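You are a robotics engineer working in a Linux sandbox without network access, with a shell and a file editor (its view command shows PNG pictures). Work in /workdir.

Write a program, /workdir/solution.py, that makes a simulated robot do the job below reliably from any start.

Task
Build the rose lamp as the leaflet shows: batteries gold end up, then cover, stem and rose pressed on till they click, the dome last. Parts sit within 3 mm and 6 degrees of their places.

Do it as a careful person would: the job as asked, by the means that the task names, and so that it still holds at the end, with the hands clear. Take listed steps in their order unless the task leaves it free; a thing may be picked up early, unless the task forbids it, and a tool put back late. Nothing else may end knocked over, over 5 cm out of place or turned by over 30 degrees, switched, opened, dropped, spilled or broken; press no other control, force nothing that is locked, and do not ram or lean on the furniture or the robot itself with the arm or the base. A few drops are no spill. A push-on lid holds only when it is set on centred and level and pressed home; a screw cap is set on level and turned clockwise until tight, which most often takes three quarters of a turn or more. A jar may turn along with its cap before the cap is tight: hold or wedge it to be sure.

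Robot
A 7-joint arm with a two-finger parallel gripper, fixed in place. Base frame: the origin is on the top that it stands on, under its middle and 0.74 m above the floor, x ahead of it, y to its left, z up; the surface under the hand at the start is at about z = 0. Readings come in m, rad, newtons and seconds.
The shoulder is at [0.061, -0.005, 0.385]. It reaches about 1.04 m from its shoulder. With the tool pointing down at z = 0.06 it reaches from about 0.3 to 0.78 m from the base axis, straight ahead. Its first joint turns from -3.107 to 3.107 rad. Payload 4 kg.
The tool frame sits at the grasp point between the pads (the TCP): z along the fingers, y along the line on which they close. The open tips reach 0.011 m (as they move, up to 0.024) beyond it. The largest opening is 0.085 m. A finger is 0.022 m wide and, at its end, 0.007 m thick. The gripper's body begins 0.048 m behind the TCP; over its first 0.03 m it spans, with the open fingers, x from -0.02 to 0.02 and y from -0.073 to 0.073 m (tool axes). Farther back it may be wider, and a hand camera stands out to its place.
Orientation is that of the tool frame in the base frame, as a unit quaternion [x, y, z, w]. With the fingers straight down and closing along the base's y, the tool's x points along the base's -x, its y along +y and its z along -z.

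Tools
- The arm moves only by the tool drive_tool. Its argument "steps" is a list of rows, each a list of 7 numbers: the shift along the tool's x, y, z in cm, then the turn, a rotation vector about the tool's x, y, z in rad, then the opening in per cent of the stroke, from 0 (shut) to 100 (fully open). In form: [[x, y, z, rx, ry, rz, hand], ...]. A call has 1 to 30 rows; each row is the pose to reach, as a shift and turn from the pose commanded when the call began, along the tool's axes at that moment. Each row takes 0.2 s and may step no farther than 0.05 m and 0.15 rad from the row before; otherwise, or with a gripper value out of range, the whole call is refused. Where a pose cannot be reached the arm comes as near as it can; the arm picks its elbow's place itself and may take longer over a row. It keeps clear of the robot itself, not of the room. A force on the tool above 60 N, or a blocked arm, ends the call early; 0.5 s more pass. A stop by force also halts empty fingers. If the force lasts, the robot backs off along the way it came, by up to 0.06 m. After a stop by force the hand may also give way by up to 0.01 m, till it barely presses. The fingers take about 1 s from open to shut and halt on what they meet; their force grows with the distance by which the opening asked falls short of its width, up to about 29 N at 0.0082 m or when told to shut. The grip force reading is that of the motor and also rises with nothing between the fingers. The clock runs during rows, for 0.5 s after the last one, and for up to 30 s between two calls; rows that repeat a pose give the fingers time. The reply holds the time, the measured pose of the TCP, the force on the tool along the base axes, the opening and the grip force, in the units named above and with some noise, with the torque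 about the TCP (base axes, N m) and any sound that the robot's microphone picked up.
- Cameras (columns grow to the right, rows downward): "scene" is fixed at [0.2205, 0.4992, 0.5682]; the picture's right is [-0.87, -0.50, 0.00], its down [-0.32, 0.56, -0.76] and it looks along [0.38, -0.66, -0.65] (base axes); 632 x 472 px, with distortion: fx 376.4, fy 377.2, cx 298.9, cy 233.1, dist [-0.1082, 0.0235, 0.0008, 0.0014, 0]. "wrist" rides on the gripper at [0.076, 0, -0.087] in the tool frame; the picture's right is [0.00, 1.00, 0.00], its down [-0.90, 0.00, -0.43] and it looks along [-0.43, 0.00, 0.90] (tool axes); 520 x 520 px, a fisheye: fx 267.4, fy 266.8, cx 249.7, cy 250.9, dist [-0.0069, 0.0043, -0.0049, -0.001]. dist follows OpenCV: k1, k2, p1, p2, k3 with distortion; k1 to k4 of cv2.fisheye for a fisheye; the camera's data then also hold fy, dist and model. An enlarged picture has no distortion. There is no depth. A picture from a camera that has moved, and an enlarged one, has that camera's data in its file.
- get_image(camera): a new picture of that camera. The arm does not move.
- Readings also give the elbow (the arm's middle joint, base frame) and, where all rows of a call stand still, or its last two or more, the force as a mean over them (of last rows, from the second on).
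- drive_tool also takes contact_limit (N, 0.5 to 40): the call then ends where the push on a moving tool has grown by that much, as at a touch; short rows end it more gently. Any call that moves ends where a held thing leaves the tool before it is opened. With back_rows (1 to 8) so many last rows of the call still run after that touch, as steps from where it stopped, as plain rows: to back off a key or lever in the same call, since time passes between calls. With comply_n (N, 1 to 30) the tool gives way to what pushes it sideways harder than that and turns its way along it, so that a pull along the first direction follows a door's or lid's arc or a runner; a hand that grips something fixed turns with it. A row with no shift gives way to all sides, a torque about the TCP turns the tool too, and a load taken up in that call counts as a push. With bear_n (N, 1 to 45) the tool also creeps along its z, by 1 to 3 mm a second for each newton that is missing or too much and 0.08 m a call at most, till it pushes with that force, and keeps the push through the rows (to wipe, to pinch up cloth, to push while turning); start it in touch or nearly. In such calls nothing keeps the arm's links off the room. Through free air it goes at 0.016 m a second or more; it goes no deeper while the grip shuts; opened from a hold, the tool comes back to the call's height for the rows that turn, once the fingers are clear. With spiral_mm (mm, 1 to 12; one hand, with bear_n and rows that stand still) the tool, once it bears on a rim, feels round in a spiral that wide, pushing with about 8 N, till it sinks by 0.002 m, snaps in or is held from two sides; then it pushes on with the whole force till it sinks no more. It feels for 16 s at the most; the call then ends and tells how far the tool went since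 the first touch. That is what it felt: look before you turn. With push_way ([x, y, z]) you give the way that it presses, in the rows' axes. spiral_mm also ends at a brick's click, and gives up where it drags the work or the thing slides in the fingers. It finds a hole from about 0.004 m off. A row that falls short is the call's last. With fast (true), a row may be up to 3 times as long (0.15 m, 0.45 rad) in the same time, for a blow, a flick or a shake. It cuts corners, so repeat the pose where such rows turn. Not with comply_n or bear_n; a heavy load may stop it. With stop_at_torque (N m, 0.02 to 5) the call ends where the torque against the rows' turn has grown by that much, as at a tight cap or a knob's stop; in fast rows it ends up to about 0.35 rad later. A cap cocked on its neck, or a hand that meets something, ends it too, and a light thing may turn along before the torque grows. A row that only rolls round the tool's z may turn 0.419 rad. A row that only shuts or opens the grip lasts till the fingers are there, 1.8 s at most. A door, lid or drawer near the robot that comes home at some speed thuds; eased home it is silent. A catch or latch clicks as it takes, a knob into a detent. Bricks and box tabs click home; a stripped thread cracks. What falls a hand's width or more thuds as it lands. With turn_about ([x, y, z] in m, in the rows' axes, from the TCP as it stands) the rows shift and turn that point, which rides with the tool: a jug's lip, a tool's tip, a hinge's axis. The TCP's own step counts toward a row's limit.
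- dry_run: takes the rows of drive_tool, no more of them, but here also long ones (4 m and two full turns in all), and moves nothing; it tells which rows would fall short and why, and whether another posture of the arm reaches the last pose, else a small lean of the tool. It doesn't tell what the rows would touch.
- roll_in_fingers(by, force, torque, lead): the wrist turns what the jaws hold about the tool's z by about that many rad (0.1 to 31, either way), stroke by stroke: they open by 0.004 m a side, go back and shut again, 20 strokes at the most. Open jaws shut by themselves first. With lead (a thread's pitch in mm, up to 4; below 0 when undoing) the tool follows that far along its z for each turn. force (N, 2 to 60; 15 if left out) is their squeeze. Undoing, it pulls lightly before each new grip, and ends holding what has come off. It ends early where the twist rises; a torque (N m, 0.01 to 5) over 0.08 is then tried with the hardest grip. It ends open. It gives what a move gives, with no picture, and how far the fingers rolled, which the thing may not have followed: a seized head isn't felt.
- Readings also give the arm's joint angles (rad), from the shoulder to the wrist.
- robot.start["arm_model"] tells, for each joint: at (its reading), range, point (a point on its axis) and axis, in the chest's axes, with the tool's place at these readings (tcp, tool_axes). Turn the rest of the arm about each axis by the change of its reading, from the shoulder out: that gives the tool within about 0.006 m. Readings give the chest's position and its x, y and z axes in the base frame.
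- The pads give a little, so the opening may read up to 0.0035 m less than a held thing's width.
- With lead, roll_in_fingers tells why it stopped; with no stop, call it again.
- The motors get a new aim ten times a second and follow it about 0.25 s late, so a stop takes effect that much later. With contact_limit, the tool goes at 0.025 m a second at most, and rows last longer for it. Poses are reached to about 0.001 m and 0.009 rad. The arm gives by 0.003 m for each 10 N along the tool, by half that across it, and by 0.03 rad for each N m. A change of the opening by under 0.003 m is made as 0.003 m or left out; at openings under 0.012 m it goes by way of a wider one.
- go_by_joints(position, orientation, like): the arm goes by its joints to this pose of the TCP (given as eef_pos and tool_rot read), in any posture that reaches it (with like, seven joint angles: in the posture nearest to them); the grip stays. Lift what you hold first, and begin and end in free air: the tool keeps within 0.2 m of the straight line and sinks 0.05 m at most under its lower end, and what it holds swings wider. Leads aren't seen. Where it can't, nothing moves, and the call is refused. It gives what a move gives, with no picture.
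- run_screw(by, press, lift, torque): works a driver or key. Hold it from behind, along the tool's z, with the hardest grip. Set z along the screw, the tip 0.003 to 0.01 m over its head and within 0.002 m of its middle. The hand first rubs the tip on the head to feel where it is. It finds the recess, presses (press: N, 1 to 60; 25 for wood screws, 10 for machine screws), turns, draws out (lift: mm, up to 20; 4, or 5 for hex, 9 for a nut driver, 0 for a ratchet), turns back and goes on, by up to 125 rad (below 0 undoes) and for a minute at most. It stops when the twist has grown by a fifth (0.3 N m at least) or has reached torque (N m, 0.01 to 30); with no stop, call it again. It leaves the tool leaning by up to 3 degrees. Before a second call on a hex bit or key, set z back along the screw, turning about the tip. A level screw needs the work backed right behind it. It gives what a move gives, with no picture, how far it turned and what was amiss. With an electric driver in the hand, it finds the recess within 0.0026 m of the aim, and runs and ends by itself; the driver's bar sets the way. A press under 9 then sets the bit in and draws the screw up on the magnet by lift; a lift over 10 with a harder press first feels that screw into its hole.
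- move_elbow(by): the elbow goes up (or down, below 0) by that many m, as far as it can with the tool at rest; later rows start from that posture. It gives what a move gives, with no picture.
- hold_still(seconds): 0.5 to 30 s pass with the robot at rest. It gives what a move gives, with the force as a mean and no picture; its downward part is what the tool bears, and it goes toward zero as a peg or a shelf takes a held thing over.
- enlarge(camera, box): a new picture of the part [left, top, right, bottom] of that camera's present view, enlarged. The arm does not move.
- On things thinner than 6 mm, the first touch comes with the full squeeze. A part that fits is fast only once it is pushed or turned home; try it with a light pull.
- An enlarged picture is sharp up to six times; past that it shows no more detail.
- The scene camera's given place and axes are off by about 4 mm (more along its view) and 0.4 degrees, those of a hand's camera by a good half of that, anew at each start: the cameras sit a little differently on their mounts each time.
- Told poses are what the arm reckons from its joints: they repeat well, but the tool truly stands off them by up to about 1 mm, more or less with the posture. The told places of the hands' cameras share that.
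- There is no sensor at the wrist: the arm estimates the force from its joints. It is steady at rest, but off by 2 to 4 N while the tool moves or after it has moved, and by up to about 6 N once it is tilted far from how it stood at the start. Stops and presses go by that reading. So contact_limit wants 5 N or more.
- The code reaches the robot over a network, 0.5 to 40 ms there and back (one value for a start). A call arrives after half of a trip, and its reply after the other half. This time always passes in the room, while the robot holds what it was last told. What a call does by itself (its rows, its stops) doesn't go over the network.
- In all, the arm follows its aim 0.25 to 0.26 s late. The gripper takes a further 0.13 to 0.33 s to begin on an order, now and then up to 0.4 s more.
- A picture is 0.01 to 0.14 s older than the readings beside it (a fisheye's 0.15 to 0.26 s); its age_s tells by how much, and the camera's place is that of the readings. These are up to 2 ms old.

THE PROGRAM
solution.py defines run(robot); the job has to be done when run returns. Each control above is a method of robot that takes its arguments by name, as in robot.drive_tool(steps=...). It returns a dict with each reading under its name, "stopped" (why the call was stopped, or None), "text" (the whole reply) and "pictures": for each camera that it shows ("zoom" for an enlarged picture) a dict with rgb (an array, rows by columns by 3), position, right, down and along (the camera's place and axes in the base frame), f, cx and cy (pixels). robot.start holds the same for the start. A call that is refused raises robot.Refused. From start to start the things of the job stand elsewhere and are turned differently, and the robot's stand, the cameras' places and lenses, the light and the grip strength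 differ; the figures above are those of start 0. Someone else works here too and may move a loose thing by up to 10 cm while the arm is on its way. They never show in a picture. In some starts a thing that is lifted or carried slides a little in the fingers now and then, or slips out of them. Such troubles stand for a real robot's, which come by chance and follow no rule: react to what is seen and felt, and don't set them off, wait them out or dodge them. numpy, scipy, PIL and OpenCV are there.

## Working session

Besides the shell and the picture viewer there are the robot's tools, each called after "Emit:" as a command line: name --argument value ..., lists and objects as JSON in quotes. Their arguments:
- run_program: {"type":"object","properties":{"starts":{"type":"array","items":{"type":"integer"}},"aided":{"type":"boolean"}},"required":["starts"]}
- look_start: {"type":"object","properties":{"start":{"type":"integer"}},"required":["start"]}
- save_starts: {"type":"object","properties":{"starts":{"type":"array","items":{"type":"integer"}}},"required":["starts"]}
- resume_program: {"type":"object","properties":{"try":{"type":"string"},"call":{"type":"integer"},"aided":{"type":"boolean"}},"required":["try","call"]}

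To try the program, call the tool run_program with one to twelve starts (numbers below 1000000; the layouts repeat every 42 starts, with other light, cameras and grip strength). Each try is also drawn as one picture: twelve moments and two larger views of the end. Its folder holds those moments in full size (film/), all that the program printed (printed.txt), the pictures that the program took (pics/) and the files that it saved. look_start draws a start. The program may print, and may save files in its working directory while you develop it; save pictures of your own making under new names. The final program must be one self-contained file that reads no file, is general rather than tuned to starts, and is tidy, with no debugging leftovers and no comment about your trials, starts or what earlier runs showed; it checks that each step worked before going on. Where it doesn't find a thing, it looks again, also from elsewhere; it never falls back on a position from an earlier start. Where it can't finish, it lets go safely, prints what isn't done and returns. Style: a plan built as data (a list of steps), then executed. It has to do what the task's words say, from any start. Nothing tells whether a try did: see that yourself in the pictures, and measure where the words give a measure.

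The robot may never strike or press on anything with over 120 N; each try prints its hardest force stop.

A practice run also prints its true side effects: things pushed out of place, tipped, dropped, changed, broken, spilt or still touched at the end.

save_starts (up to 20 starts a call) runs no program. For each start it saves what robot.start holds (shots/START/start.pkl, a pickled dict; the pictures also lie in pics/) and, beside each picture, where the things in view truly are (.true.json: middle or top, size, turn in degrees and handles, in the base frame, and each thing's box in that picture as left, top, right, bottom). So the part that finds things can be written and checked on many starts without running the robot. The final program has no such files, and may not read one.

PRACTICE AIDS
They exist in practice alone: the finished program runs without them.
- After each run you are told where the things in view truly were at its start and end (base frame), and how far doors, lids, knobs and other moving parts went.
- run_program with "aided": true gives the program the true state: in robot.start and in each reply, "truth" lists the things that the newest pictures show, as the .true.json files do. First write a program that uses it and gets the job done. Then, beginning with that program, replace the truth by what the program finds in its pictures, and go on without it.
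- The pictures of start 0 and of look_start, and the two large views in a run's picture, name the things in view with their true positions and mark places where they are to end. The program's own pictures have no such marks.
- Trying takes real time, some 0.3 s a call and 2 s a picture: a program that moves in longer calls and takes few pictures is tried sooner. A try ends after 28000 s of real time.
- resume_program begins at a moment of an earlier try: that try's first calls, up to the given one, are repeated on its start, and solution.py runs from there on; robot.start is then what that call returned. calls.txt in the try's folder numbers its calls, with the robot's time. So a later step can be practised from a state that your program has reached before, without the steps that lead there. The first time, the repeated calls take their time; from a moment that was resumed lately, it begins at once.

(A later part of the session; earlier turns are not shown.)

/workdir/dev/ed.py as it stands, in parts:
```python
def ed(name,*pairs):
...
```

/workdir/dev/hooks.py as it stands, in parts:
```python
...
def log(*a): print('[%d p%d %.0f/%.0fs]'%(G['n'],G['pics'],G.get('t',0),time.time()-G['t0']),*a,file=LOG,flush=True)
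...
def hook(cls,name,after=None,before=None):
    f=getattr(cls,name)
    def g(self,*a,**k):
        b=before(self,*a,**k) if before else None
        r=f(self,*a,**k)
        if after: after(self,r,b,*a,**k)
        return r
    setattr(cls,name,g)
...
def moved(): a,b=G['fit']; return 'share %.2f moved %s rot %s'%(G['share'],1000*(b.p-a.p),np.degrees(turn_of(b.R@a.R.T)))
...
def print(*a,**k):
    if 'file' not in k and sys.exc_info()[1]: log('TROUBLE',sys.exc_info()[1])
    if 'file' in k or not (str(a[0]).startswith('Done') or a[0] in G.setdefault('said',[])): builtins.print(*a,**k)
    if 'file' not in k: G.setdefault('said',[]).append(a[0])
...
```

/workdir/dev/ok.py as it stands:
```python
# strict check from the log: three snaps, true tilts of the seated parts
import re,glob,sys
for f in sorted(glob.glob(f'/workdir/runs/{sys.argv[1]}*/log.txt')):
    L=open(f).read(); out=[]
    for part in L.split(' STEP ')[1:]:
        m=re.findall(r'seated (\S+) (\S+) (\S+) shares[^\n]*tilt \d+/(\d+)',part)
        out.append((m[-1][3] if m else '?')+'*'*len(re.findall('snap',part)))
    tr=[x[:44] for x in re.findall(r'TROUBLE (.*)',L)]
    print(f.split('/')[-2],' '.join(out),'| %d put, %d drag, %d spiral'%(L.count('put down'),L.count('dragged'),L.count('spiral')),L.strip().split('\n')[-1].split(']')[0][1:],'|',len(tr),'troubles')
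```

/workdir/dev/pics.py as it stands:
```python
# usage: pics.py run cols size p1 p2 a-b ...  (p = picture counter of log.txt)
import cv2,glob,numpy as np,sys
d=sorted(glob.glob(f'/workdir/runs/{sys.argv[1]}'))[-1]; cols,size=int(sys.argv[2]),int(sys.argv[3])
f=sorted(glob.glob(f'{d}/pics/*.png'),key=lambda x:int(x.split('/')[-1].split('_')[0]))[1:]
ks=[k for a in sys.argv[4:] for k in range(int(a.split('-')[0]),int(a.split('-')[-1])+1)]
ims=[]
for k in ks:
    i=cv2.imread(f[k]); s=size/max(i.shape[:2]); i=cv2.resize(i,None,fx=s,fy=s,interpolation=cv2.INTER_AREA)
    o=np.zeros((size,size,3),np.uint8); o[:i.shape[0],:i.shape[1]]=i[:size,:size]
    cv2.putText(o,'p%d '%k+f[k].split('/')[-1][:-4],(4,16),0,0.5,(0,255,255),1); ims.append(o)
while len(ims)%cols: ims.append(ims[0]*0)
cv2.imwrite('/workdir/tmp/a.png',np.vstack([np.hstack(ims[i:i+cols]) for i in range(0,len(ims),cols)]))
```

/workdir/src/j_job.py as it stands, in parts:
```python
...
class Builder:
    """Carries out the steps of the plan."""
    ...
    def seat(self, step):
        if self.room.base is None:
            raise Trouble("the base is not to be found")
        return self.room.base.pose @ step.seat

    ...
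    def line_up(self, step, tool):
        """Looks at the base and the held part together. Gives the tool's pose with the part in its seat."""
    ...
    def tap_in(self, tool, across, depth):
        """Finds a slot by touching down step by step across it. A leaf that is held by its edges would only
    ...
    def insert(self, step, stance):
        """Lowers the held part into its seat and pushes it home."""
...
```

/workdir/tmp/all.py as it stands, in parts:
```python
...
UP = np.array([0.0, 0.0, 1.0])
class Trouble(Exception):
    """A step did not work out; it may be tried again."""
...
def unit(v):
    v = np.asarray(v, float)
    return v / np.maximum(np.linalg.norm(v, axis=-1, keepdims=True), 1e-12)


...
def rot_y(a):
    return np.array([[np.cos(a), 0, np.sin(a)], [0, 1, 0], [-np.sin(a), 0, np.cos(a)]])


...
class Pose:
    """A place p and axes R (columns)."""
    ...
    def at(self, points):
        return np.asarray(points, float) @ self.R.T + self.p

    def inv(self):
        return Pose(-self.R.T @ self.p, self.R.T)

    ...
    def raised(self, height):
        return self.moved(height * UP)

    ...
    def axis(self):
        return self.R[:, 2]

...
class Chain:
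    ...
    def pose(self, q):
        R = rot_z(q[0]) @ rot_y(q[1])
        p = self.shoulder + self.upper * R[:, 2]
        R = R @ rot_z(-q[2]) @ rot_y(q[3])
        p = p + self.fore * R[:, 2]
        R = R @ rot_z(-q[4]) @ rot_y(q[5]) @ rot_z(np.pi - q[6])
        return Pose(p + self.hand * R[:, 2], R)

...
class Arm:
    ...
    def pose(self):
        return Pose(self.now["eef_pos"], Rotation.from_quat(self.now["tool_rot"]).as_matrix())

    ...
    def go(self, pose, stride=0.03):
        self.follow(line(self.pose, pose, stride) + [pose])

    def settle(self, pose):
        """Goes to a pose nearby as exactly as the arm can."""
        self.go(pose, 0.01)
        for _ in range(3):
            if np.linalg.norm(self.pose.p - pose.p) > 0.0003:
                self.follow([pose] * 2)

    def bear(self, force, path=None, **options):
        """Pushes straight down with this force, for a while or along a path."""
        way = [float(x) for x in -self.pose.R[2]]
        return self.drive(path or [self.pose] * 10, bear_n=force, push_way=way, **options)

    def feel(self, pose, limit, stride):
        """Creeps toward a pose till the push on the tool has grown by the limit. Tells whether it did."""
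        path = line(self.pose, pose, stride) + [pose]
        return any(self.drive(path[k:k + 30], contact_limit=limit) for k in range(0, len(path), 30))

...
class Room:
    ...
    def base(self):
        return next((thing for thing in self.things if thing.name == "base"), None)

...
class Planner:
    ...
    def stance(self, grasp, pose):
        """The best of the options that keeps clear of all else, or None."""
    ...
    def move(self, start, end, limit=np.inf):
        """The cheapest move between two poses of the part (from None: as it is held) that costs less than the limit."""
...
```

```bash
cd /workdir; cp -r src tmp/src_035; cat > tmp/e.py <<'E'
import sys; sys.path.insert(0,'/workdir/dev')
from ed import ed
ed('j',
('        turns = [0.0] if room.grasp.width < 0.005','        leeway = [0.001, 0.0003'),
'''        starts = [pads @ Pose([0, 0, 0], rot_y(turn)) @ pads.inv() @ held.raised(-slide)
                  for slide, turn in product((0.0, 0.006, 0.012), (0.0, 0.2, -0.2, 0.45, -0.45))
                  if room.grasp.width > 0.005]  # an edge shows neither
''',
'''    def tool_for(self, target, near):
''','''    def note_slide(self, slide):
        """Takes in that the held part hangs so much lower than was thought."""
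        arm, room = self.arm, self.room
        self.first_hold = arm.pose.inv() @ (arm.pose @ room.grasp.tool.inv()).raised(-slide)
        room.grasp = room.grasp._replace(tool=self.first_hold.inv())

    def sound(self, tool, aside, depth):
        """Touches the held leaf down beside a slot to feel how far it has slid in the fingers.
        Gives the tool's pose with the leaf in the slot."""
        arm, beside = self.arm, tool.moved(0.004 * aside)
        arm.go(beside.raised(arm.pose.p[2] - tool.p[2]))
        slide = arm.pose.p[2] - tool.p[2] - depth if arm.feel(beside.raised(depth - 0.004), 6, 0.001) else 0.0
        self.note_slide(slide)
        arm.go(beside.raised(slide + depth + 0.005))
        return tool.raised(slide)

    def tool_for(self, target, near):
''',
('        arm, room = self.arm, self.room\n        if arm.feel(tool.raised(gate','            raise Trouble("the %s touched down'),
'''        arm = self.arm
        if arm.feel(tool.raised(gate + 0.004), 7, 0.002):
            early = arm.pose.p[2] - tool.p[2] - gate
            if early < 0.016:
                self.note_slide(early)
''',
'''        tool = self.line_up(step, stance.tool)
        for gate''','''        tool = self.line_up(step, stance.tool)
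        if step.part == "leaf":
            tool = self.sound(tool, self.room.base.pose.R @ unit(step.seat.p * [1, 1, 0]), step.gates[0])
        for gate''',
'''                break
        if not arm.clicked and arm.pose.p[2] > max(''','''                break
        if arm.clicked:  # the catch takes a little short of home
            arm.bear(step.forces[0])
        if not arm.clicked and arm.pose.p[2] > max(''',
'''        arm.settle(tool.raised(0.016))
        if floor:
            self.tap_in(tool, move.end.R[:, 0], thing.kind.sockets[floor] / 1000)
        else:
            arm.feel(''','''        if floor:
            across, depth = move.end.R[:, 0], thing.kind.sockets[floor] / 1000
            self.tap_in(self.sound(tool, across, depth), across, depth)
        else:
            arm.settle(tool.raised(0.02))
            arm.feel(''')
ed('g',
'''        """Points on what is held, in the tool's axes."""
        return self.grasp.tool.inv().at(self.held.points()) if self.held else None
''','''        """Points on what is held, in the tool's axes. A leaf may have slid on without showing it."""
        if self.held is None:
            return None
        points = self.held.points()
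        return self.grasp.tool.inv().at(np.vstack([points, points - 0.01 * UP]) if self.held.name == "leaf" else points)
''')
E
python3 tmp/e.py; cat > dev/slide.py <<'E'

# ---- test: grip parts too high without telling the program, which is like a slide in the fingers
SL={'leaf':(7,15.5),'cover':(4,13),'battery':(3,8),'rose':(3,9),'stem':(3,9),'dome':(3,9)}
_pick=Builder.pick
def pick(s,th,move):
    if 'rng' not in G: G['rng']=np.random.default_rng(int(1e7*abs(s.room.board.p[0]))%100000)
    grip=s.arm.grip; x=G['rng'].uniform(*SL[th.name])/1000
    if th.pose.p[2]+0.004<th.floor or th.pose.axis[2]>0.9:
        if G['rng'].random()<(0.9 if th.name=='leaf' else 0.6):
            def g(o):
                if o==0.0: s.arm.settle(s.arm.pose.raised(x)); log('SLID',th.name,'%.1f'%(1000*x))
                return grip(o)
            s.arm.grip=g
    try: return _pick(s,th,move)
    finally: s.arm.__dict__.pop('grip',None)
Builder.pick=pick
E
cat >> dev/hooks.py <<'E'
hook(Builder,'sound',lambda s,r,b,tool,a,d: (G.update(tool=r),log('   sounded %.1f'%(1000*(r.p-tool.p)[2]))))
E
./build.sh dev/hooks.py dev/slide.py; sed -n '/def check_hold/,/def tool_for/p' src/j_job.py; awk 'length>120' src/*.py
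```

```text
    def check_hold(self):
        """Looks how the part sits in the fingers, where it may have slid or turned."""
        room, tool = self.room, self.arm.pose
        thing = room.held
        held = tool @ room.grasp.tool.inv()
        view = self.eye.zoom(held.at([0, 0, min(thing.length / 2, 0.025)]), min(thing.radius, 0.055) + 0.012)
        pads = tool @ Pose([0, 0, tip_reach(room.grasp.width) - 0.008])
        starts = [pads @ Pose([0, 0, 0], rot_y(turn)) @ pads.inv() @ held.raised(-slide)
                  for slide, turn in product((0.0, 0.006, 0.012), (0.0, 0.2, -0.2, 0.45, -0.45))
                  if room.grasp.width > 0.005]  # an edge shows neither
        leeway = [0.001, 0.0003, 0.001, 0.005, 0.02, 0.005]
        fits = [fit_outline(thing.kind.shape, start, [view], leeway, pads, 0.004, room.screens(thing))
                for start in [tool @ self.first_hold] + starts]
        thing.pose = max(fits, key=lambda fit: fit[1] + 0.25 * (fit is fits[0]))[0]
        room.grasp = room.grasp._replace(tool=thing.pose.inv() @ tool)

    def note_slide(self, slide):
        """Takes in that the held part hangs so much lower than was thought."""
        arm, room = self.arm, self.room
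        self.first_hold = arm.pose.inv() @ (arm.pose @ room.grasp.tool.inv()).raised(-slide)
        room.grasp = room.grasp._replace(tool=self.first_hold.inv())

    def sound(self, tool, aside, depth):
        """Touches the held leaf down beside a slot to feel how far it has slid in the fingers.
        Gives the tool's pose with the leaf in the slot."""
        arm, beside = self.arm, tool.moved(0.004 * aside)
        arm.go(beside.raised(arm.pose.p[2] - tool.p[2]))
        slide = arm.pose.p[2] - tool.p[2] - depth if arm.feel(beside.raised(depth - 0.004), 6, 0.001) else 0.0
        self.note_slide(slide)
        arm.go(beside.raised(slide + depth + 0.005))
        return tool.raised(slide)

    def tool_for(self, target, near):
```

Emit:
run_program --starts '[147,148,99,168,171,173,175,185]' --aided true

```text
start 147: the program ran to its end; ended at 1315 s after 759 calls; force stops 0; side effects: none; picture: runs/036_start147/film.png
truly, at the start (base frame, m): lamp base middle [0.393, 0.111, 0.02], turned 48.0 degrees; battery middle [0.618, 0.379, 0.025], turned 93.0 degrees; battery middle [0.502, 0.423, 0.025], turned 71.0 degrees; battery middle [0.666, 0.384, 0.025], turned 30.0 degrees; leaf pick middle [0.675, 0.251, 0.042], turned -135.0 degrees; leaf pick middle [0.633, 0.209, 0.042], turned -135.0 degrees; lamp dome middle [0.36, -0.081, 0.072], turned -33.0 degrees; battery cover middle [0.651, 0.127, 0.037], turned -135.0 degrees; light stem middle [0.666, 0.332, 0.006], turned -45.0 degrees; lamp rose middle [0.748, 0.346, 0.02], turned 38.0 degrees; rose lamp leaflet middle [0.719, -0.037, 0.133], turned -135.0 degrees
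truly, at the end (base frame, m): lamp base middle [0.392, 0.11, 0.02], turned 47.0 degrees; leaf pick middle [0.366, 0.082, 0.058], turned 48.0 degrees; leaf pick middle [0.418, 0.138, 0.058], turned -132.0 degrees; lamp dome middle [0.392, 0.111, 0.099], turned -1.0 degrees; battery cover middle [0.392, 0.11, 0.053], turned -72.0 degrees; light stem middle [0.392, 0.11, 0.082], turned -44.0 degrees; lamp rose middle [0.392, 0.11, 0.113], turned -60.0 degrees; lamp parts board middle [0.612, 0.23, 0.009], turned -135.0 degrees; rose lamp leaflet middle [0.719, -0.037, 0.133], turned -135.0 degrees

start 148: the program ran to its end; ended at 1361 s after 828 calls; force stops 0; side effects: none; picture: runs/036_start148/film.png
truly, at the start (base frame, m): lamp base middle [0.413, 0.068, 0.02], turned -52.0 degrees; battery middle [0.538, 0.373, 0.025], turned 164.0 degrees; battery middle [0.482, 0.374, 0.025], turned 87.0 degrees; battery middle [0.534, 0.237, 0.029], turned -135.0 degrees; leaf pick middle [0.711, 0.216, 0.042], turned -135.0 degrees; leaf pick middle [0.668, 0.173, 0.042], turned -135.0 degrees; lamp dome middle [0.443, -0.128, 0.072], turned -20.0 degrees; battery cover middle [0.686, 0.092, 0.037], turned -135.0 degrees; light stem middle [0.77, 0.285, 0.006], turned -26.0 degrees; lamp rose middle [0.685, 0.383, 0.02], turned 39.0 degrees
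truly, at the end (base frame, m): lamp base middle [0.503, 0.081, 0.02], turned -50.0 degrees; leaf pick middle [0.479, 0.111, 0.058], turned 130.0 degrees; leaf pick middle [0.528, 0.051, 0.058], turned 130.0 degrees; lamp dome middle [0.503, 0.081, 0.099], turned 12.0 degrees; battery cover middle [0.503, 0.081, 0.053], turned 143.0 degrees; light stem middle [0.504, 0.081, 0.082], turned 99.0 degrees; lamp rose middle [0.504, 0.081, 0.113], turned -125.0 degrees; lamp parts board middle [0.647, 0.194, 0.009], turned -135.0 degrees; rose lamp leaflet middle [0.763, -0.064, 0.133], turned -135.0 degrees
put battery 1 in, gold end up: the battery has slid in the fingers
put battery 3 in, gold end up: the battery has slid in the fingers
press the cover on: the cover has slid in the fingers
set the dome over it all: the dome has slid in the fingers

start 99: the program ran to its end; ended at 1350 s after 765 calls; force stops 0; side effects: none; picture: runs/036_start99/film.png
truly, at the start (base frame, m): lamp base middle [0.409, 0.171, 0.02], turned -146.0 degrees; battery middle [0.468, 0.548, 0.025], turned 163.0 degrees; battery middle [0.478, 0.459, 0.025], turned -164.0 degrees; battery middle [0.705, 0.42, 0.025], turned -168.0 degrees; leaf pick middle [0.675, 0.322, 0.042], turned -135.0 degrees; leaf pick middle [0.633, 0.279, 0.042], turned -135.0 degrees; lamp dome middle [0.399, -0.03, 0.072], turned 131.0 degrees; battery cover middle [0.651, 0.198, 0.037], turned -135.0 degrees; light stem middle [0.732, 0.363, 0.006], turned -75.0 degrees; lamp rose middle [0.518, 0.392, 0.038], turned -47.0 degrees; lamp parts board middle [0.612, 0.301, 0.009], turned -135.0 degrees
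truly, at the end (base frame, m): lamp base middle [0.408, 0.174, 0.02], turned -145.0 degrees; leaf pick middle [0.44, 0.196, 0.058], turned 35.0 degrees; leaf pick middle [0.377, 0.152, 0.058], turned 35.0 degrees; lamp dome middle [0.409, 0.175, 0.099], turned 165.0 degrees; battery cover middle [0.408, 0.174, 0.053], turned -50.0 degrees; lamp rose middle [0.408, 0.174, 0.113], turned 11.0 degrees; lamp parts board middle [0.612, 0.301, 0.009], turned -135.0 degrees; rose lamp leaflet middle [0.742, 0.059, 0.133], turned -134.0 degrees
press the cover on: the cover has slid in the fingers
push leaf 1 into its slot: the leaf does not go in

start 168: the program ran to its end; ended at 2016 s after 1183 calls; force stops 0; side effects: none; picture: runs/036_start168/film.png
truly, at the start (base frame, m): lamp base middle [0.442, -0.002, 0.02], turned 150.0 degrees; battery middle [0.492, 0.315, 0.025], turned -40.0 degrees; battery middle [0.52, 0.385, 0.025], turned 146.0 degrees; battery middle [0.499, 0.201, 0.029], turned -135.0 degrees; leaf pick middle [0.675, 0.18, 0.042], turned -135.0 degrees; leaf pick middle [0.633, 0.138, 0.042], turned -135.0 degrees; lamp dome middle [0.411, -0.201, 0.072], turned 63.0 degrees; battery cover middle [0.651, 0.056, 0.037], turned -135.0 degrees; light stem middle [0.751, 0.221, 0.006], turned -19.0 degrees; lamp rose middle [0.745, 0.139, 0.038], turned 5.0 degrees; lamp parts board middle [0.612, 0.159, 0.009], turned -135.0 degrees
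truly, at the end (base frame, m): lamp base middle [0.443, -0.002, 0.02], turned 150.0 degrees; leaf pick middle [0.41, 0.017, 0.058], turned 150.0 degrees; leaf pick middle [0.476, -0.022, 0.058], turned -30.0 degrees; lamp dome middle [0.43, 0.35, 0.072], turned 120.0 degrees; battery cover middle [0.443, -0.002, 0.053], turned -82.0 degrees; light stem middle [0.443, -0.002, 0.082], turned -53.0 degrees; lamp rose middle [0.443, -0.002, 0.113], turned 138.0 degrees; lamp parts board middle [0.612, 0.159, 0.009], turned -135.0 degrees
put battery 3 in, gold end up: the battery has slid in the fingers
press the cover on: the cover has slid in the fingers
set the dome over it all: the dome does not go in
set the dome over it all: the base is not to be found
Stopped: the base is not to be found. Not done: set the dome over it all.

start 171: the program ran to its end; ended at 1541 s after 888 calls; force stops 0; side effects: none; picture: runs/036_start171/film.png
truly, at the start (base frame, m): lamp base middle [0.463, 0.155, 0.02], turned -140.0 degrees; battery middle [0.57, 0.433, 0.025], turned 169.0 degrees; battery middle [0.482, 0.438, 0.025], turned -138.0 degrees; battery middle [0.72, 0.371, 0.025], turned 76.0 degrees; leaf pick middle [0.711, 0.286, 0.042], turned -135.0 degrees; leaf pick middle [0.668, 0.244, 0.042], turned -135.0 degrees; lamp dome middle [0.342, -0.042, 0.072], turned -155.0 degrees; battery cover middle [0.686, 0.163, 0.037], turned -135.0 degrees; light stem middle [0.789, 0.316, 0.006], turned 127.0 degrees; lamp rose middle [0.626, 0.21, 0.038], turned 71.0 degrees; lamp parts board middle [0.647, 0.265, 0.009], turned -135.0 degrees; rose lamp leaflet middle [0.75, -0.01, 0.133], turned -135.0 degrees
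truly, at the end (base frame, m): lamp base middle [0.463, 0.155, 0.02], turned -140.0 degrees; leaf pick middle [0.434, 0.131, 0.058], turned 40.0 degrees; leaf pick middle [0.493, 0.18, 0.058], turned 40.0 degrees; lamp dome middle [0.463, 0.156, 0.099], turned -32.0 degrees; battery cover middle [0.463, 0.155, 0.053], turned -24.0 degrees; light stem middle [0.463, 0.155, 0.082], turned 46.0 degrees; lamp rose middle [0.463, 0.155, 0.113], turned 126.0 degrees; lamp parts board middle [0.647, 0.265, 0.009], turned -135.0 degrees; rose lamp leaflet middle [0.75, -0.01, 0.133], turned -135.0 degrees
put battery 2 in, gold end up: the fingers did not shut on the battery
press the stem on: the part slipped out of the fingers
set the dome over it all: the dome does not go in
set the dome over it all: the part slipped out of the fingers

start 173: the program ran to its end; ended at 1686 s after 1061 calls; force stops 0; side effects: none; picture: runs/036_start173/film.png
truly, at the start (base frame, m): lamp base middle [0.342, -0.125, 0.02], turned 48.0 degrees; battery middle [0.776, -0.102, 0.025], turned -161.0 degrees; battery middle [0.704, -0.084, 0.025], turned 58.0 degrees; battery middle [0.628, -0.117, 0.025], turned -89.0 degrees; leaf pick middle [0.705, -0.3, 0.042], turned 180.0 degrees; leaf pick middle [0.645, -0.3, 0.042], turned 180.0 degrees; lamp dome middle [0.31, -0.339, 0.072], turned 177.0 degrees; battery cover middle [0.6, -0.37, 0.037], turned 180.0 degrees; light stem middle [0.6, -0.23, 0.029], turned 180.0 degrees; lamp rose middle [0.778, -0.323, 0.02], turned 17.0 degrees
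truly, at the end (base frame, m): lamp base middle [0.339, -0.122, 0.02], turned 47.0 degrees; leaf pick middle [0.365, -0.094, 0.058], turned 47.0 degrees; leaf pick middle [0.313, -0.151, 0.058], turned 47.0 degrees; lamp dome middle [0.34, -0.123, 0.099], turned -152.0 degrees; battery cover middle [0.339, -0.122, 0.053], turned -69.0 degrees; light stem middle [0.339, -0.122, 0.082], turned -103.0 degrees; lamp rose middle [0.338, -0.122, 0.113], turned -128.0 degrees; lamp parts board middle [0.645, -0.27, 0.009], turned -180.0 degrees
put battery 1 in, gold end up: the battery has slid in the fingers
put battery 1 in, gold end up: the part slipped out of the fingers
put battery 1 in, gold end up: the battery does not sit right
press the cover on: the cover has slid in the fingers
press the stem on: the stem has slid in the fingers
push leaf 2 into its slot: the part slipped out of the fingers
press the rose on: the rose has slid in the fingers
set the dome over it all: the dome has slid in the fingers

start 175: the program ran to its end; ended at 1740 s after 1047 calls; force stops 0; side effects: none; picture: runs/036_start175/film.png
truly, at the start (base frame, m): lamp base middle [0.216, 0.285, 0.02], turned 172.0 degrees; battery middle [0.166, 0.644, 0.025], turned 55.0 degrees; battery middle [0.232, 0.671, 0.025], turned 102.0 degrees; battery middle [0.313, 0.703, 0.025], turned 10.0 degrees; leaf pick middle [0.35, 0.605, 0.042], turned -90.0 degrees; leaf pick middle [0.35, 0.545, 0.042], turned -90.0 degrees; lamp dome middle [0.374, 0.213, 0.072], turned 90.0 degrees; battery cover middle [0.42, 0.5, 0.037], turned -90.0 degrees; light stem middle [0.421, 0.672, 0.006], turned 166.0 degrees; lamp rose middle [0.303, 0.497, 0.038], turned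 4.0 degrees; rose lamp leaflet middle [0.579, 0.472, 0.133], turned -90.0 degrees; lamp parts board middle [0.32, 0.545, 0.009], turned -90.0 degrees
truly, at the end (base frame, m): lamp base middle [0.216, 0.286, 0.02], turned 172.0 degrees; leaf pick middle [0.254, 0.28, 0.058], turned 172.0 degrees; leaf pick middle [0.178, 0.291, 0.058], turned -8.0 degrees; lamp dome middle [0.068, 0.53, 0.072], turned 48.0 degrees; battery cover middle [0.216, 0.286, 0.053], turned -156.0 degrees; light stem middle [0.216, 0.286, 0.082], turned 57.0 degrees; lamp rose middle [0.216, 0.286, 0.113], turned 33.0 degrees; lamp parts board middle [0.32, 0.545, 0.009], turned -90.0 degrees
press the cover on: the cover has slid in the fingers
set the dome over it all: the dome does not go in
set the dome over it all: the base is not to be found
Stopped: the base is not to be found. Not done: set the dome over it all.

start 185: the program ran to its end; ended at 1307 s after 788 calls; force stops 0; side effects: none; picture: runs/036_start185/film.png
truly, at the start (base frame, m): lamp base middle [0.237, 0.337, 0.02], turned 71.0 degrees; battery middle [-0.075, 0.579, 0.025], turned 114.0 degrees; battery middle [0.066, 0.558, 0.025], turned 118.0 degrees; battery middle [0.337, 0.687, 0.025], turned 158.0 degrees; leaf pick middle [0.25, 0.605, 0.042], turned -90.0 degrees; leaf pick middle [0.25, 0.545, 0.042], turned -90.0 degrees; lamp dome middle [0.263, 0.13, 0.072], turned -120.0 degrees; battery cover middle [0.32, 0.5, 0.037], turned -90.0 degrees; light stem middle [0.293, 0.683, 0.006], turned 84.0 degrees; lamp rose middle [0.201, 0.663, 0.02], turned -107.0 degrees; rose lamp leaflet middle [0.484, 0.46, 0.133], turned -89.0 degrees
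truly, at the end (base frame, m): lamp base middle [0.237, 0.337, 0.02], turned 71.0 degrees; leaf pick middle [0.25, 0.374, 0.058], turned 70.0 degrees; leaf pick middle [0.225, 0.301, 0.058], turned 70.0 degrees; lamp dome middle [0.237, 0.337, 0.099], turned -129.0 degrees; battery cover middle [0.237, 0.337, 0.053], turned -56.0 degrees; lamp rose middle [0.238, 0.337, 0.113], turned -110.0 degrees; rose lamp leaflet middle [0.484, 0.46, 0.133], turned -89.0 degrees; lamp parts board middle [0.22, 0.545, 0.009], turned -90.0 degrees
put battery 3 in, gold end up: the battery has slid in the fingers
set the dome over it all: the dome does not go in
set the dome over it all: the dome touched down early
```

```bash
cd /workdir; python3 dev/ok.py 036; for s in 168 175; do echo == $s; grep "STEP set the dome" -A34 runs/036_start$s/log.txt | cut -c1-170; done
```

```text
036_start147 0 0 0 0* 0* 0 0 1* 0 | 2 put, 0 drag, 1 spiral 759 p158 1315/1625s | 0 troubles
036_start148 0 0 0 0* 1* 0 0 0* 0 | 2 put, 0 drag, 2 spiral 828 p177 1361/1592s | 8 troubles
036_start168 0 0 0 0* 0* 0 0 0* ? | 2 put, 0 drag, 3 spiral 1183 p286 2016/2286s | 7 troubles
036_start171 0 0 0 0* 1* 1 0 1* 0 | 1 put, 0 drag, 1 spiral 888 p198 1541/1786s | 4 troubles
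036_start173 0 0 0 0* 0* 0 0 2* 0 | 3 put, 0 drag, 4 spiral 1061 p239 1686/1855s | 16 troubles
036_start175 0 0 0 0* 1* 0 0 1* ? | 1 put, 0 drag, 2 spiral 1047 p259 1740/2044s | 6 troubles
036_start185 0 0 0 0* 0* 0 0 1* 0 | 1 put, 0 drag, 1 spiral 788 p166 1307/1578s | 3 troubles
036_start99 0 0 0 0* 1* 0 0 0* 0 | 1 put, 0 drag, 5 spiral 765 p161 1350/1604s | 2 troubles
== 168
[662 p138 1107/1347s] STEP set the dome over it all
[671 p141 1118/1364s]   board 3 share 0.78 moved [-0.6  1.3 -0. ] rot [-0.  0. -0.]
[679 p143 1132/1382s]   measure dome True floor 0.0 share 0.30 err[ 0.5  1.1 -0.5] tilt 0/0 yaw -0/63.0 
[679 p143 1132/1383s]   pick dome w20 c0.1 lean 10 roll -0 ease 0.67 op 36 to [443.8  -1.6  27. ]
[692 p144 1152/1393s] SLID dome 6.3
[694 p144 1156/1395s]   picked: last look share 0.37 moved [-0.1 -0.2  0. ] rot [ 0.  0. -0.] op 19.6 g 37.2
[694 p144 1156/1395s]   insert c0.1 lean 10 roll -0 ease 0.68 op 36
[697 p145 1160/1404s]    hold share 0.40 best 0.58 moved [1.1 0.3 0.5] rot [-0.2  0.4  0. ] err[ 0.4 -0.5  5.5] tilt 0/1 yaw 23/86.0
[697 p145 1160/1404s]    DRIFT dome [ 1.1 -0.6  5.9] -1
[699 p146 1162/1407s]    base share 0.53 moved [-0.1  0.2  0. ] rot [ 0.   0.  -0.1] err[0.7 0.6 0. ] tilt 0/0 yaw 150/150.0
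[702 p147 1166/1416s]    hold share 0.38 best 0.53 moved [-0.1 -0.1  0.4] rot [ 0.1  0.  -0. ] err[0.2 0.1 5.5] tilt 0/1 yaw 23/86.0
[702 p147 1166/1416s]    DRIFT dome [1.2 0.2 6.2] -1
[704 p148 1168/1419s]    base share 0.50 moved [-0.5 -0.1  0. ] rot [0.  0.  0.2] err[0.2 0.5 0. ] tilt 0/0 yaw 150/150.0
[712 p149 1184/1435s]    hold share 0.34 best 0.46 moved [-1.2 -0.4 -0.7] rot [ 0.2 -0.5 -0. ] err[-0.5 -0.1  6.5] tilt 1/0 yaw 23/86.0
[712 p149 1184/1435s]    DRIFT dome [ 1.8 -0.   6.2] 1
[714 p150 1186/1439s]    base share 0.46 moved [0.2 0.  0. ] rot [ 0.  -0.   0.1] err[0.4 0.6 0. ] tilt 0/0 yaw 150/150.0
[719 p150 1193/1445s]       drive_tool {'contact_limit': 9} p [446.6  -1.7 184.9] F [-2.0, -1.5, 0.2] op 19.6  touch 
[720 p150 1210/1462s]       drive_tool {'bear_n': 5, 'spiral_mm': 4} p [446.1  -0.7 185.3] F [0.3, -2.2, 2.7] op 19.2  
[721 p150 1212/1465s]       drive_tool {'bear_n': 5} p [446.2  -0.7 185.3] F [-1.2, -3.1, 3.6] op 19.2  
[721 p150 1212/1465s] TROUBLE the dome does not go in
[735 p153 1243/1521s]   measure base False floor 0.0 share 0.24 err[1.4 0.4 0. ] tilt 0/0 yaw 150/150.0 [ 0.6  0.5 -3.4 -1.5 -3.3 -1.5]
[748 p157 1270/1550s]   found 4 [] missing ['base']
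[761 p161 1298/1600s]   measure base False floor 0.0 share 0.26 err[1.  0.9 0. ] tilt 0/0 yaw 150/150.0 [ 0.6  0.5 -3.4 -1.5 -3.3 -1.5]
[761 p161 1298/1600s]   found 1 [] missing ['base']
[789 p169 1347/1642s]   found 12 [] missing ['base']
[802 p173 1378/1680s]   measure base False floor 0.0 share 0.26 err[1.6 0.7 0. ] tilt 0/0 yaw 150/150.0 [ 0.6  0.5 -3.4 -1.5 -3.3 -1.5]
[802 p173 1378/1680s]   found 1 [] missing ['base']
[861 p192 1455/1756s]   found 16 [] missing ['base']
[861 p192 1455/1756s] TROUBLE the base is not to be found
[874 p196 1472/1772s]   found 4 [] missing ['base']
[886 p200 1500/1802s]   measure base False floor 0.0 share 0.30 err[1.3 0.8 0. ] tilt 0/0 yaw 150/150.0 [ 0.6  0.5 -3.4 -1.5 -3.3 -1.5]
[886 p200 1500/1802s]   found 1 [] missing ['base']
[910 p208 1541/1832s]   found 12 [] missing ['base']
[939 p215 1607/1893s]   measure base False floor 0.0 share 0.18 err[0.7 0.7 0. ] tilt 0/0 yaw 0/150.0 [ 0.6  0.5 -3.4 -1.5 -3.3 -1.5]
[939 p215 1607/1893s]   found 1 [] missing ['base']
== 175
[593 p131 1028/1263s] STEP set the dome over it all
[599 p133 1037/1275s]   board 2 share 0.78 moved [ 0.2  0.1 -0. ] rot [0.  0.  0.2]
[609 p135 1055/1301s]   measure dome True floor 0.0 share 0.45 err[ 0.3  0.4 -0.5] tilt 0/0 yaw 0/90.0 
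[615 p137 1066/1321s]   measure dome True floor 0.0 share 0.48 err[ 0.5  0.4 -0.5] tilt 0/0 yaw 0/90.0 
[615 p137 1066/1322s]   pick dome w20 c0.1 lean 10 roll -0 ease 0.62 op 36 to [215.8 285.5  27. ]
[626 p138 1081/1330s] SLID dome 5.2
[628 p138 1085/1332s]   picked: last look share 0.48 moved [-0.1 -0.1 -0. ] rot [ 0.  0. -0.] op 19.6 g 41.4
[628 p138 1085/1332s]   insert c0.1 lean 10 roll -0 ease 0.48 op 36
[631 p139 1089/1340s]    hold share 0.58 best 0.58 moved [-0.2  0.2  3.4] rot [ 0.  -0.3  0. ] err[ 0.1 -0.3  0.3] tilt 0/0 yaw 29/119.0
[631 p139 1089/1340s]    DRIFT dome [0.7 0.1 4.3] 0
[633 p140 1091/1343s]    base share 0.51 moved [0.8 1.4 0. ] rot [0.  0.  0.1] err[-0.4  0.8  0. ] tilt 0/0 yaw 172/172.0
[636 p141 1094/1351s]    hold share 0.58 best 0.58 moved [0.6 0.1 0.4] rot [ 0.   0.1 -0. ] err[-0.  -0.   0.7] tilt 0/0 yaw 29/119.0
[636 p141 1094/1351s]    DRIFT dome [0.6 0.2 4.8] 0
[638 p142 1097/1354s]    base share 0.50 moved [ 0.  -0.1  0. ] rot [ 0.  -0.   0.1] err[-0.3  0.7  0. ] tilt 0/0 yaw 172/172.0
[646 p143 1113/1369s]    hold share 0.35 best 0.42 moved [-0.9  0.1 -4.1] rot [-0.2 -0.1  0. ] err[-0.1 -0.1  5.2] tilt 0/0 yaw 30/119.0
[646 p143 1113/1369s]    DRIFT dome [0.6 0.1 5. ] 0
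[648 p144 1115/1373s]    base share 0.33 moved [-0.  -0.6  0. ] rot [ 0.   0.  -0.1] err[-0.3  0.2  0. ] tilt 0/0 yaw 172/172.0
[650 p144 1119/1376s]       drive_tool {'contact_limit': 9} p [217.7 288.4 183.2] F [-2.2, 1.5, -0.4] op 19.6  touch 
[651 p144 1136/1395s]       drive_tool {'bear_n': 5, 'spiral_mm': 4} p [218.  288.6 183.6] F [-2.4, 0.8, 1.9] op 19.6  
[652 p144 1138/1399s]       drive_tool {'bear_n': 5} p [218.1 288.7 183.5] F [-4.0, -0.1, 4.6] op 19.6  
[652 p144 1138/1399s] TROUBLE the dome does not go in
[666 p147 1168/1455s]   measure base False floor 0.0 share 0.26 err[-0.5 -0.1  0. ] tilt 0/0 yaw 172/172.0 [ 0.1  0.6 -0.6  6.6 -7.  -3.8]
[680 p151 1189/1479s]   found 4 [] missing ['base']
[681 p152 1189/1480s]   found 1 [] missing ['base']
[725 p165 1278/1602s]   measure base False floor 0.0 share 0.25 err[-0.1  0.  -0. ] tilt 0/0 yaw 0/172.0 [ 0.1  0.6 -0.6  6.6 -7.  -3.8]
[725 p165 1278/1602s]   found 11 [] missing ['base']
[726 p166 1278/1603s]   found 1 [] missing ['base']
[788 p184 1351/1680s]   found 16 [] missing ['base']
[788 p184 1351/1680s] TROUBLE the base is not to be found
[801 p188 1369/1697s]   found 4 [] missing ['base']
[802 p189 1369/1699s]   found 1 [] missing ['base']
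[849 p202 1462/1790s]   measure base False floor 0.0 share 0.23 err[-0.  -0.1 -0. ] tilt 0/0 yaw -0/172.0 [ 0.1  0.6 -0.6  6.6 -7.  -3.8]
[849 p202 1462/1790s]   found 11 [] missing ['base']
[850 p203 1462/1791s]   found 1 [] missing ['base']
[910 p221 1532/1853s]   found 16 [] missing ['base']
```

```bash
cd /workdir; for s in 171 185; do echo == $s; grep "STEP set the dome" -A44 runs/036_start$s/log.txt | grep -v "base share"| cut -c1-170; done; grep -h "SLID leaf\|sounded" runs/036*/log.txt | cut -d']' -f2 | tr '\n' ' '
```

```text
== 171
[668 p145 1156/1405s] STEP set the dome over it all
[677 p148 1166/1416s]   board 3 share 0.70 moved [-0.1 -0.2 -0. ] rot [-0.  0.  0.]
[685 p150 1180/1440s]   measure dome True floor 0.0 share 0.41 err[ 0.3  0.  -0.5] tilt 0/0 yaw -0/-155.0 
[685 p150 1180/1441s]   pick dome w20 c0.1 lean 10 roll 0 ease 0.34 op 36 to [462.8 155.8  27. ]
[697 p151 1198/1451s] SLID dome 4.6
[699 p151 1202/1453s]   picked: last look share 0.44 moved [-0.   0.1 -0. ] rot [-0.  0. -0.] op 19.5 g 33.9
[699 p151 1202/1453s]   insert c0.1 lean 10 roll -0 ease 0.79 op 36
[702 p152 1206/1460s]    hold share 0.38 best 0.59 moved [ 1.4 -0.1  0.6] rot [ 0.1  0.8 -0. ] err[-0.   0.2  3.5] tilt 1/0 yaw 32/-123.0
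[702 p152 1206/1460s]    DRIFT dome [1.  0.4 4.7] 0
[707 p154 1212/1472s]    hold share 0.52 best 0.54 moved [-1.  -0.2  2.9] rot [ 0.1 -0.8 -0. ] err[-0.6  0.   0.7] tilt 1/1 yaw 33/-122.0
[707 p154 1212/1472s]    DRIFT dome [1.  0.1 4.3] -0
[717 p156 1230/1490s]    hold share 0.32 best 0.53 moved [-1.2  0.1 -3. ] rot [-0.  -0.5 -0. ] err[-0.2  0.2  5.2] tilt 0/0 yaw 33/-122.0
[717 p156 1230/1490s]    DRIFT dome [0.9 0.  5.1] 0
[724 p157 1239/1498s]       drive_tool {'contact_limit': 9} p [464.4 157.1 183.7] F [0.4, 0.6, 1.0] op 19.5  touch 
[725 p157 1256/1518s]       drive_tool {'bear_n': 5, 'spiral_mm': 4} p [465.  158.7 184.3] F [-0.5, -0.7, 4.1] op 19.5  
[726 p157 1259/1520s]       drive_tool {'bear_n': 5} p [465.  158.8 184.3] F [-0.3, -0.6, 3.9] op 19.5  
[726 p157 1259/1520s] TROUBLE the dome does not go in
[742 p160 1293/1571s]   measure base False floor 0.0 share 0.12 err[0.8 1.4 0. ] tilt 0/0 yaw -141/-140.0 [-0.2  0.3  3.4  4.5 -6.6  5.6]
[754 p164 1313/1593s]   found 4 [] missing ['base']
[755 p165 1313/1595s]   found 1 [] missing ['base']
[780 p172 1354/1635s]       drive_tool {} p [286.  339.8 205.4] F [-1.1, 0.4, -0.1] op 0.0  the held thing left the tool 
[780 p172 1354/1635s] TROUBLE the part slipped out of the fingers
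[820 p184 1424/1700s]   measure base True floor 0.0 share 0.56 err[0.4 1.3 0. ] tilt 0/0 yaw 40/-140.0 [-0.2  0.3  3.4  4.5 -6.6  5.6]
[830 p186 1446/1715s]   measure dome True floor 0.0 share 0.45 err[-0.8  1.4 -0.5] tilt 0/0 yaw 0/16.0 
[830 p186 1446/1715s]   found 4 ['base[463 156  20]', 'dome[215 302  71]'] missing []
[838 p188 1462/1727s]   measure dome True floor 0.0 share 0.52 err[-0.5  1.1 -0.5] tilt 0/0 yaw 0/16.0 
[838 p188 1462/1728s]   pick dome w20 c0.1 lean 10 roll -0 ease 0.52 op 36 to [463.4 156.3  27. ]
[849 p189 1481/1736s]   picked: last look share 0.57 moved [-0.1 -0.1 -0. ] rot [ 0.  0. -0.] op 19.5 g 33.4
[849 p189 1481/1736s]   insert c0.1 lean 10 roll -0 ease 0.80 op 36
[852 p190 1486/1742s]    hold share 0.57 best 0.57 moved [-0.9 -0.  -1.2] rot [-0.  -0.3  0. ] err[-0.4  0.9  0.9] tilt 0/0 yaw -49/-34.0
[857 p192 1492/1750s]    hold share 0.59 best 0.59 moved [-0.3 -0.2  0.5] rot [-0.  -0.1 -0. ] err[0.1 0.  0. ] tilt 0/1 yaw -50/-34.0
[867 p194 1510/1763s]    hold share 0.44 best 0.44 moved [-0.2 -1.1  0.2] rot [ 0.5 -0.4 -0.1] err[0.5 0.5 0.9] tilt 1/1 yaw -49/-32.0
[875 p195 1522/1772s]       drive_tool {'bear_n': 5} p [465.3 156.9 179.3] F [-2.4, -0.6, 5.0] op 19.5  
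[875 p195 1522/1772s]   inserted False left [ 0.4 -0.2  1.2] F [-2.4, -0.6, 5.0]
[887 p198 1539/1786s]   seated 0.9 -0.5 0.9 shares 0.49 0.53 err[-1.5  0.2 -1. ] tilt 1/0 yaw 40/-32.0
[888 p198 1541/1786s] end stray 0.074 shelf 0.095
== 185
[661 p138 1086/1286s] STEP set the dome over it all
[670 p141 1098/1305s]   board 3 share 0.81 moved [ 0.4  1.2 -0. ] rot [-0.  -0.  -0.1]
[678 p143 1111/1328s]   measure dome True floor 0.0 share 0.47 err[-0.4 -1.  -0.5] tilt 0/0 yaw 0/-120.0 
[678 p143 1111/1329s]   pick dome w20 c0.2 lean 20 roll -0 ease 0.33 op 36 to [237.5 336.6  27. ]
[691 p144 1129/1339s] SLID dome 7.1
[693 p144 1133/1341s]   picked: last look share 0.49 moved [ 0.1 -0.2  0. ] rot [-0.  0.  0.] op 19.1 g 26.8
[693 p144 1133/1341s]   insert c0.1 lean 20 roll -0 ease 0.84 op 36
[696 p145 1137/1349s]    hold share 0.38 best 0.52 moved [ 2.2  0.5 -1. ] rot [-0.2  1.1  0.1] err[-0.2 -0.3  8.3] tilt 1/0 yaw -17/-137.0
[696 p145 1137/1349s]    DRIFT dome [4. 0. 7.] 0
[701 p147 1143/1361s]    hold share 0.36 best 0.45 moved [-0.1  0.   0. ] rot [-0.  0. -0.] err[-0.1 -0.3  7.5] tilt 1/1 yaw -17/-137.0
[701 p147 1143/1361s]    DRIFT dome [3.9 0.3 6.1] 1
[709 p149 1160/1378s]    hold share 0.40 best 0.40 moved [-1.5  0.1  1.6] rot [-0. -1.  0.] err[-0.4 -1.3  6.7] tilt 1/1 yaw -17/-137.0
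[709 p149 1160/1378s]    DRIFT dome [ 4.  -0.1  6.6] 0
[716 p150 1168/1387s]       drive_tool {'contact_limit': 9} p [240.7 339.8 186.2] F [0.1, 0.8, -1.9] op 19.1  touch 
[717 p150 1186/1410s]       drive_tool {'bear_n': 5, 'spiral_mm': 4} p [241.  339.4 186.3] F [1.0, 2.3, 2.9] op 19.1  
[718 p150 1188/1414s]       drive_tool {'bear_n': 5} p [241.1 339.3 186.3] F [-0.3, 1.1, 5.3] op 19.1  
[718 p150 1188/1414s] TROUBLE the dome does not go in
[732 p153 1218/1473s]   measure base True floor 0.0 share 0.57 err[ 0.4 -0.1  0. ] tilt 0/0 yaw 70/71.0 [-0.1 -1.1  4.9  3.1  4.1  4.1]
[732 p153 1218/1473s]   insert c0.2 lean 20 roll -0 ease 0.86 op 36
[735 p154 1225/1480s]    hold share 0.34 best 0.55 moved [ 0.8 -0.1 -0.8] rot [-0.   0.4 -0. ] err[-0.1 -0.2  7.4] tilt 0/1 yaw -10/-130.0
[735 p154 1225/1480s]    DRIFT dome [3.4 0.3 6.7] -1
[740 p156 1230/1493s]    hold share 0.36 best 0.56 moved [ 0.   0.  -0.2] rot [ 0.  -0.1  0. ] err[-0.3  0.1  6.8] tilt 0/1 yaw -10/-130.0
[740 p156 1230/1493s]    DRIFT dome [3.4 0.6 6.5] -1
[748 p157 1248/1504s]       drive_tool {'contact_limit': 7} p [240.1 339.8 193.7] F [1.7, 1.0, -2.3] op 19.1  touch 
[748 p157 1248/1504s] TROUBLE the dome touched down early
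[752 p157 1253/1508s]   insert c0.2 lean 20 roll -0 ease 0.85 op 36
[755 p158 1256/1517s]    hold share 0.33 best 0.33 moved [-0.4  0.2  0.3] rot [-0.1  0.   0. ] err[-0.6 -0.4 -0.2] tilt 0/1 yaw -9/-129.0
[760 p160 1262/1530s]    hold share 0.40 best 0.53 moved [-1.1  0.1  0.2] rot [-0.  -0.6  0. ] err[-0.5 -1.5 -0.4] tilt 1/1 yaw -8/-129.0
[770 p162 1280/1549s]    hold share 0.37 best 0.43 moved [ 1.3  0.2 -1.8] rot [-0.1  0.5  0. ] err[-0.1 -0.4  0.2] tilt 1/0 yaw -8/-129.0
[775 p163 1289/1558s]       drive_tool {'bear_n': 5} p [239.5 340.3 186.3] F [1.8, -2.5, 3.7] op 19.1  
[775 p163 1289/1558s]   inserted False left [-0.2  0.4  0.8] F [1.8, -2.5, 3.7]
[787 p166 1306/1578s]   seated 0.6 -0.9 0.2 shares 0.67 0.66 err[-0.1  0.  -1.4] tilt 0/0 yaw 70/-129.0
[788 p166 1307/1578s] end stray 0.075 shelf 0.093
    sounded 0.1  SLID leaf 9.5     sounded 9.4  SLID leaf 9.0     sounded 8.8  SLID leaf 7.2     sounded 6.7  SLID leaf 12.9     sounded 12.8  SLID leaf 8.8     sounded 8.7  SLID leaf 10.2     sounded 10.6  SLID leaf 9.9     sounded 11.4  SLID leaf 7.2     sounded 7.1  SLID leaf 12.6  SLID leaf 7.4     sounded 7.2  SLID leaf 13.8     sounded 13.9  SLID leaf 7.2     sounded 7.0  SLID leaf 11.9     sounded 11.1  SLID leaf 8.6     sounded 8.9  SLID leaf 12.7     sounded 13.3     sounded 0.0  SLID leaf 13.5     sounded 12.7 
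```

```bash
cd /workdir; cat > tmp/dome.py <<'E'
import glob,re,numpy as np
rows=[]
for d in sorted(glob.glob('/workdir/runs/0[23][0-9]_*')):
    try: L=open(d+'/log.txt').read()
    except: continue
    for part in L.split(' STEP ')[1:]:
        t=part.split('\n')[0]
        if 'base is no longer' in part: print(d.split('/')[-1],t,'base no longer')
        sh=[float(x) for x in re.findall(r'   base share (\S+)',part)]
        if sh and 'start98' not in d: rows.append((min(sh),t[:14],d.split('/')[-1]))
for k in sorted({r[1] for r in rows}):
    v=sorted(r for r in rows if r[1]==k); print(k,len(v),[(x[0],x[2]) for x in v[:6]], 'median',v[len(v)//2][0])
E
python3 tmp/dome.py; cd dev; python3 pics.py 036_start168 4 400 149-156
```

```text
029_start104 press the stem on base no longer
031_start88 press the stem on base no longer
032_start98 put battery 1 in, gold end up base no longer
032_start98 put battery 2 in, gold end up base no longer
032_start98 put battery 3 in, gold end up base no longer
press the cove 121 [(0.53, '024_start47'), (0.65, '033_start131'), (0.66, '020_start27'), (0.66, '024_start53'), (0.68, '023_start46'), (0.69, '021_start27')] median 0.76
press the rose 110 [(0.35, '032_start99'), (0.54, '035_start149'), (0.59, '032_start129'), (0.61, '023_start17'), (0.61, '033_start107'), (0.64, '020_start18')] median 0.78
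press the stem 119 [(0.3, '035_start156'), (0.44, '035_start154'), (0.48, '024_start51'), (0.49, '036_start175'), (0.5, '036_start171'), (0.51, '023_start49')] median 0.76
push leaf 1 in 137 [(0.61, '035_start146'), (0.63, '035_start147'), (0.67, '030_start88'), (0.68, '027_start44'), (0.68, '031_start88'), (0.69, '029_start105')] median 0.82
push leaf 2 in 128 [(0.51, '024_start71'), (0.59, '030_start87'), (0.65, '025_start47'), (0.65, '027_start44'), (0.66, '021_start27'), (0.66, '025_start58')] median 0.81
put battery 1  66 [(0.78, '032_start97'), (0.78, '033_start108'), (0.78, '035_start154'), (0.79, '030_start89'), (0.8, '034_start141'), (0.81, '030_start95')] median 0.84
put battery 2  66 [(0.74, '030_start91'), (0.76, '030_start86'), (0.76, '032_start129'), (0.77, '034_start137'), (0.78, '031_start91'), (0.78, '032_start99')] median 0.82
put battery 3  66 [(0.55, '036_start171'), (0.64, '036_start173'), (0.75, '030_start89'), (0.75, '030_start90'), (0.75, '033_start113'), (0.75, '033_start127')] median 0.81
set the dome o 109 [(0.33, '036_start175'), (0.36, '029_start106'), (0.36, '034_start139'), (0.37, '036_start171'), (0.38, '023_start17'), (0.38, '033_start130')] median 0.43
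stand battery  174 [(0.57, '024_start52'), (0.59, '023_start47'), (0.69, '020_start27'), (0.73, '024_start47'), (0.74, '023_start17'), (0.74, '023_start58')] median 0.83
```

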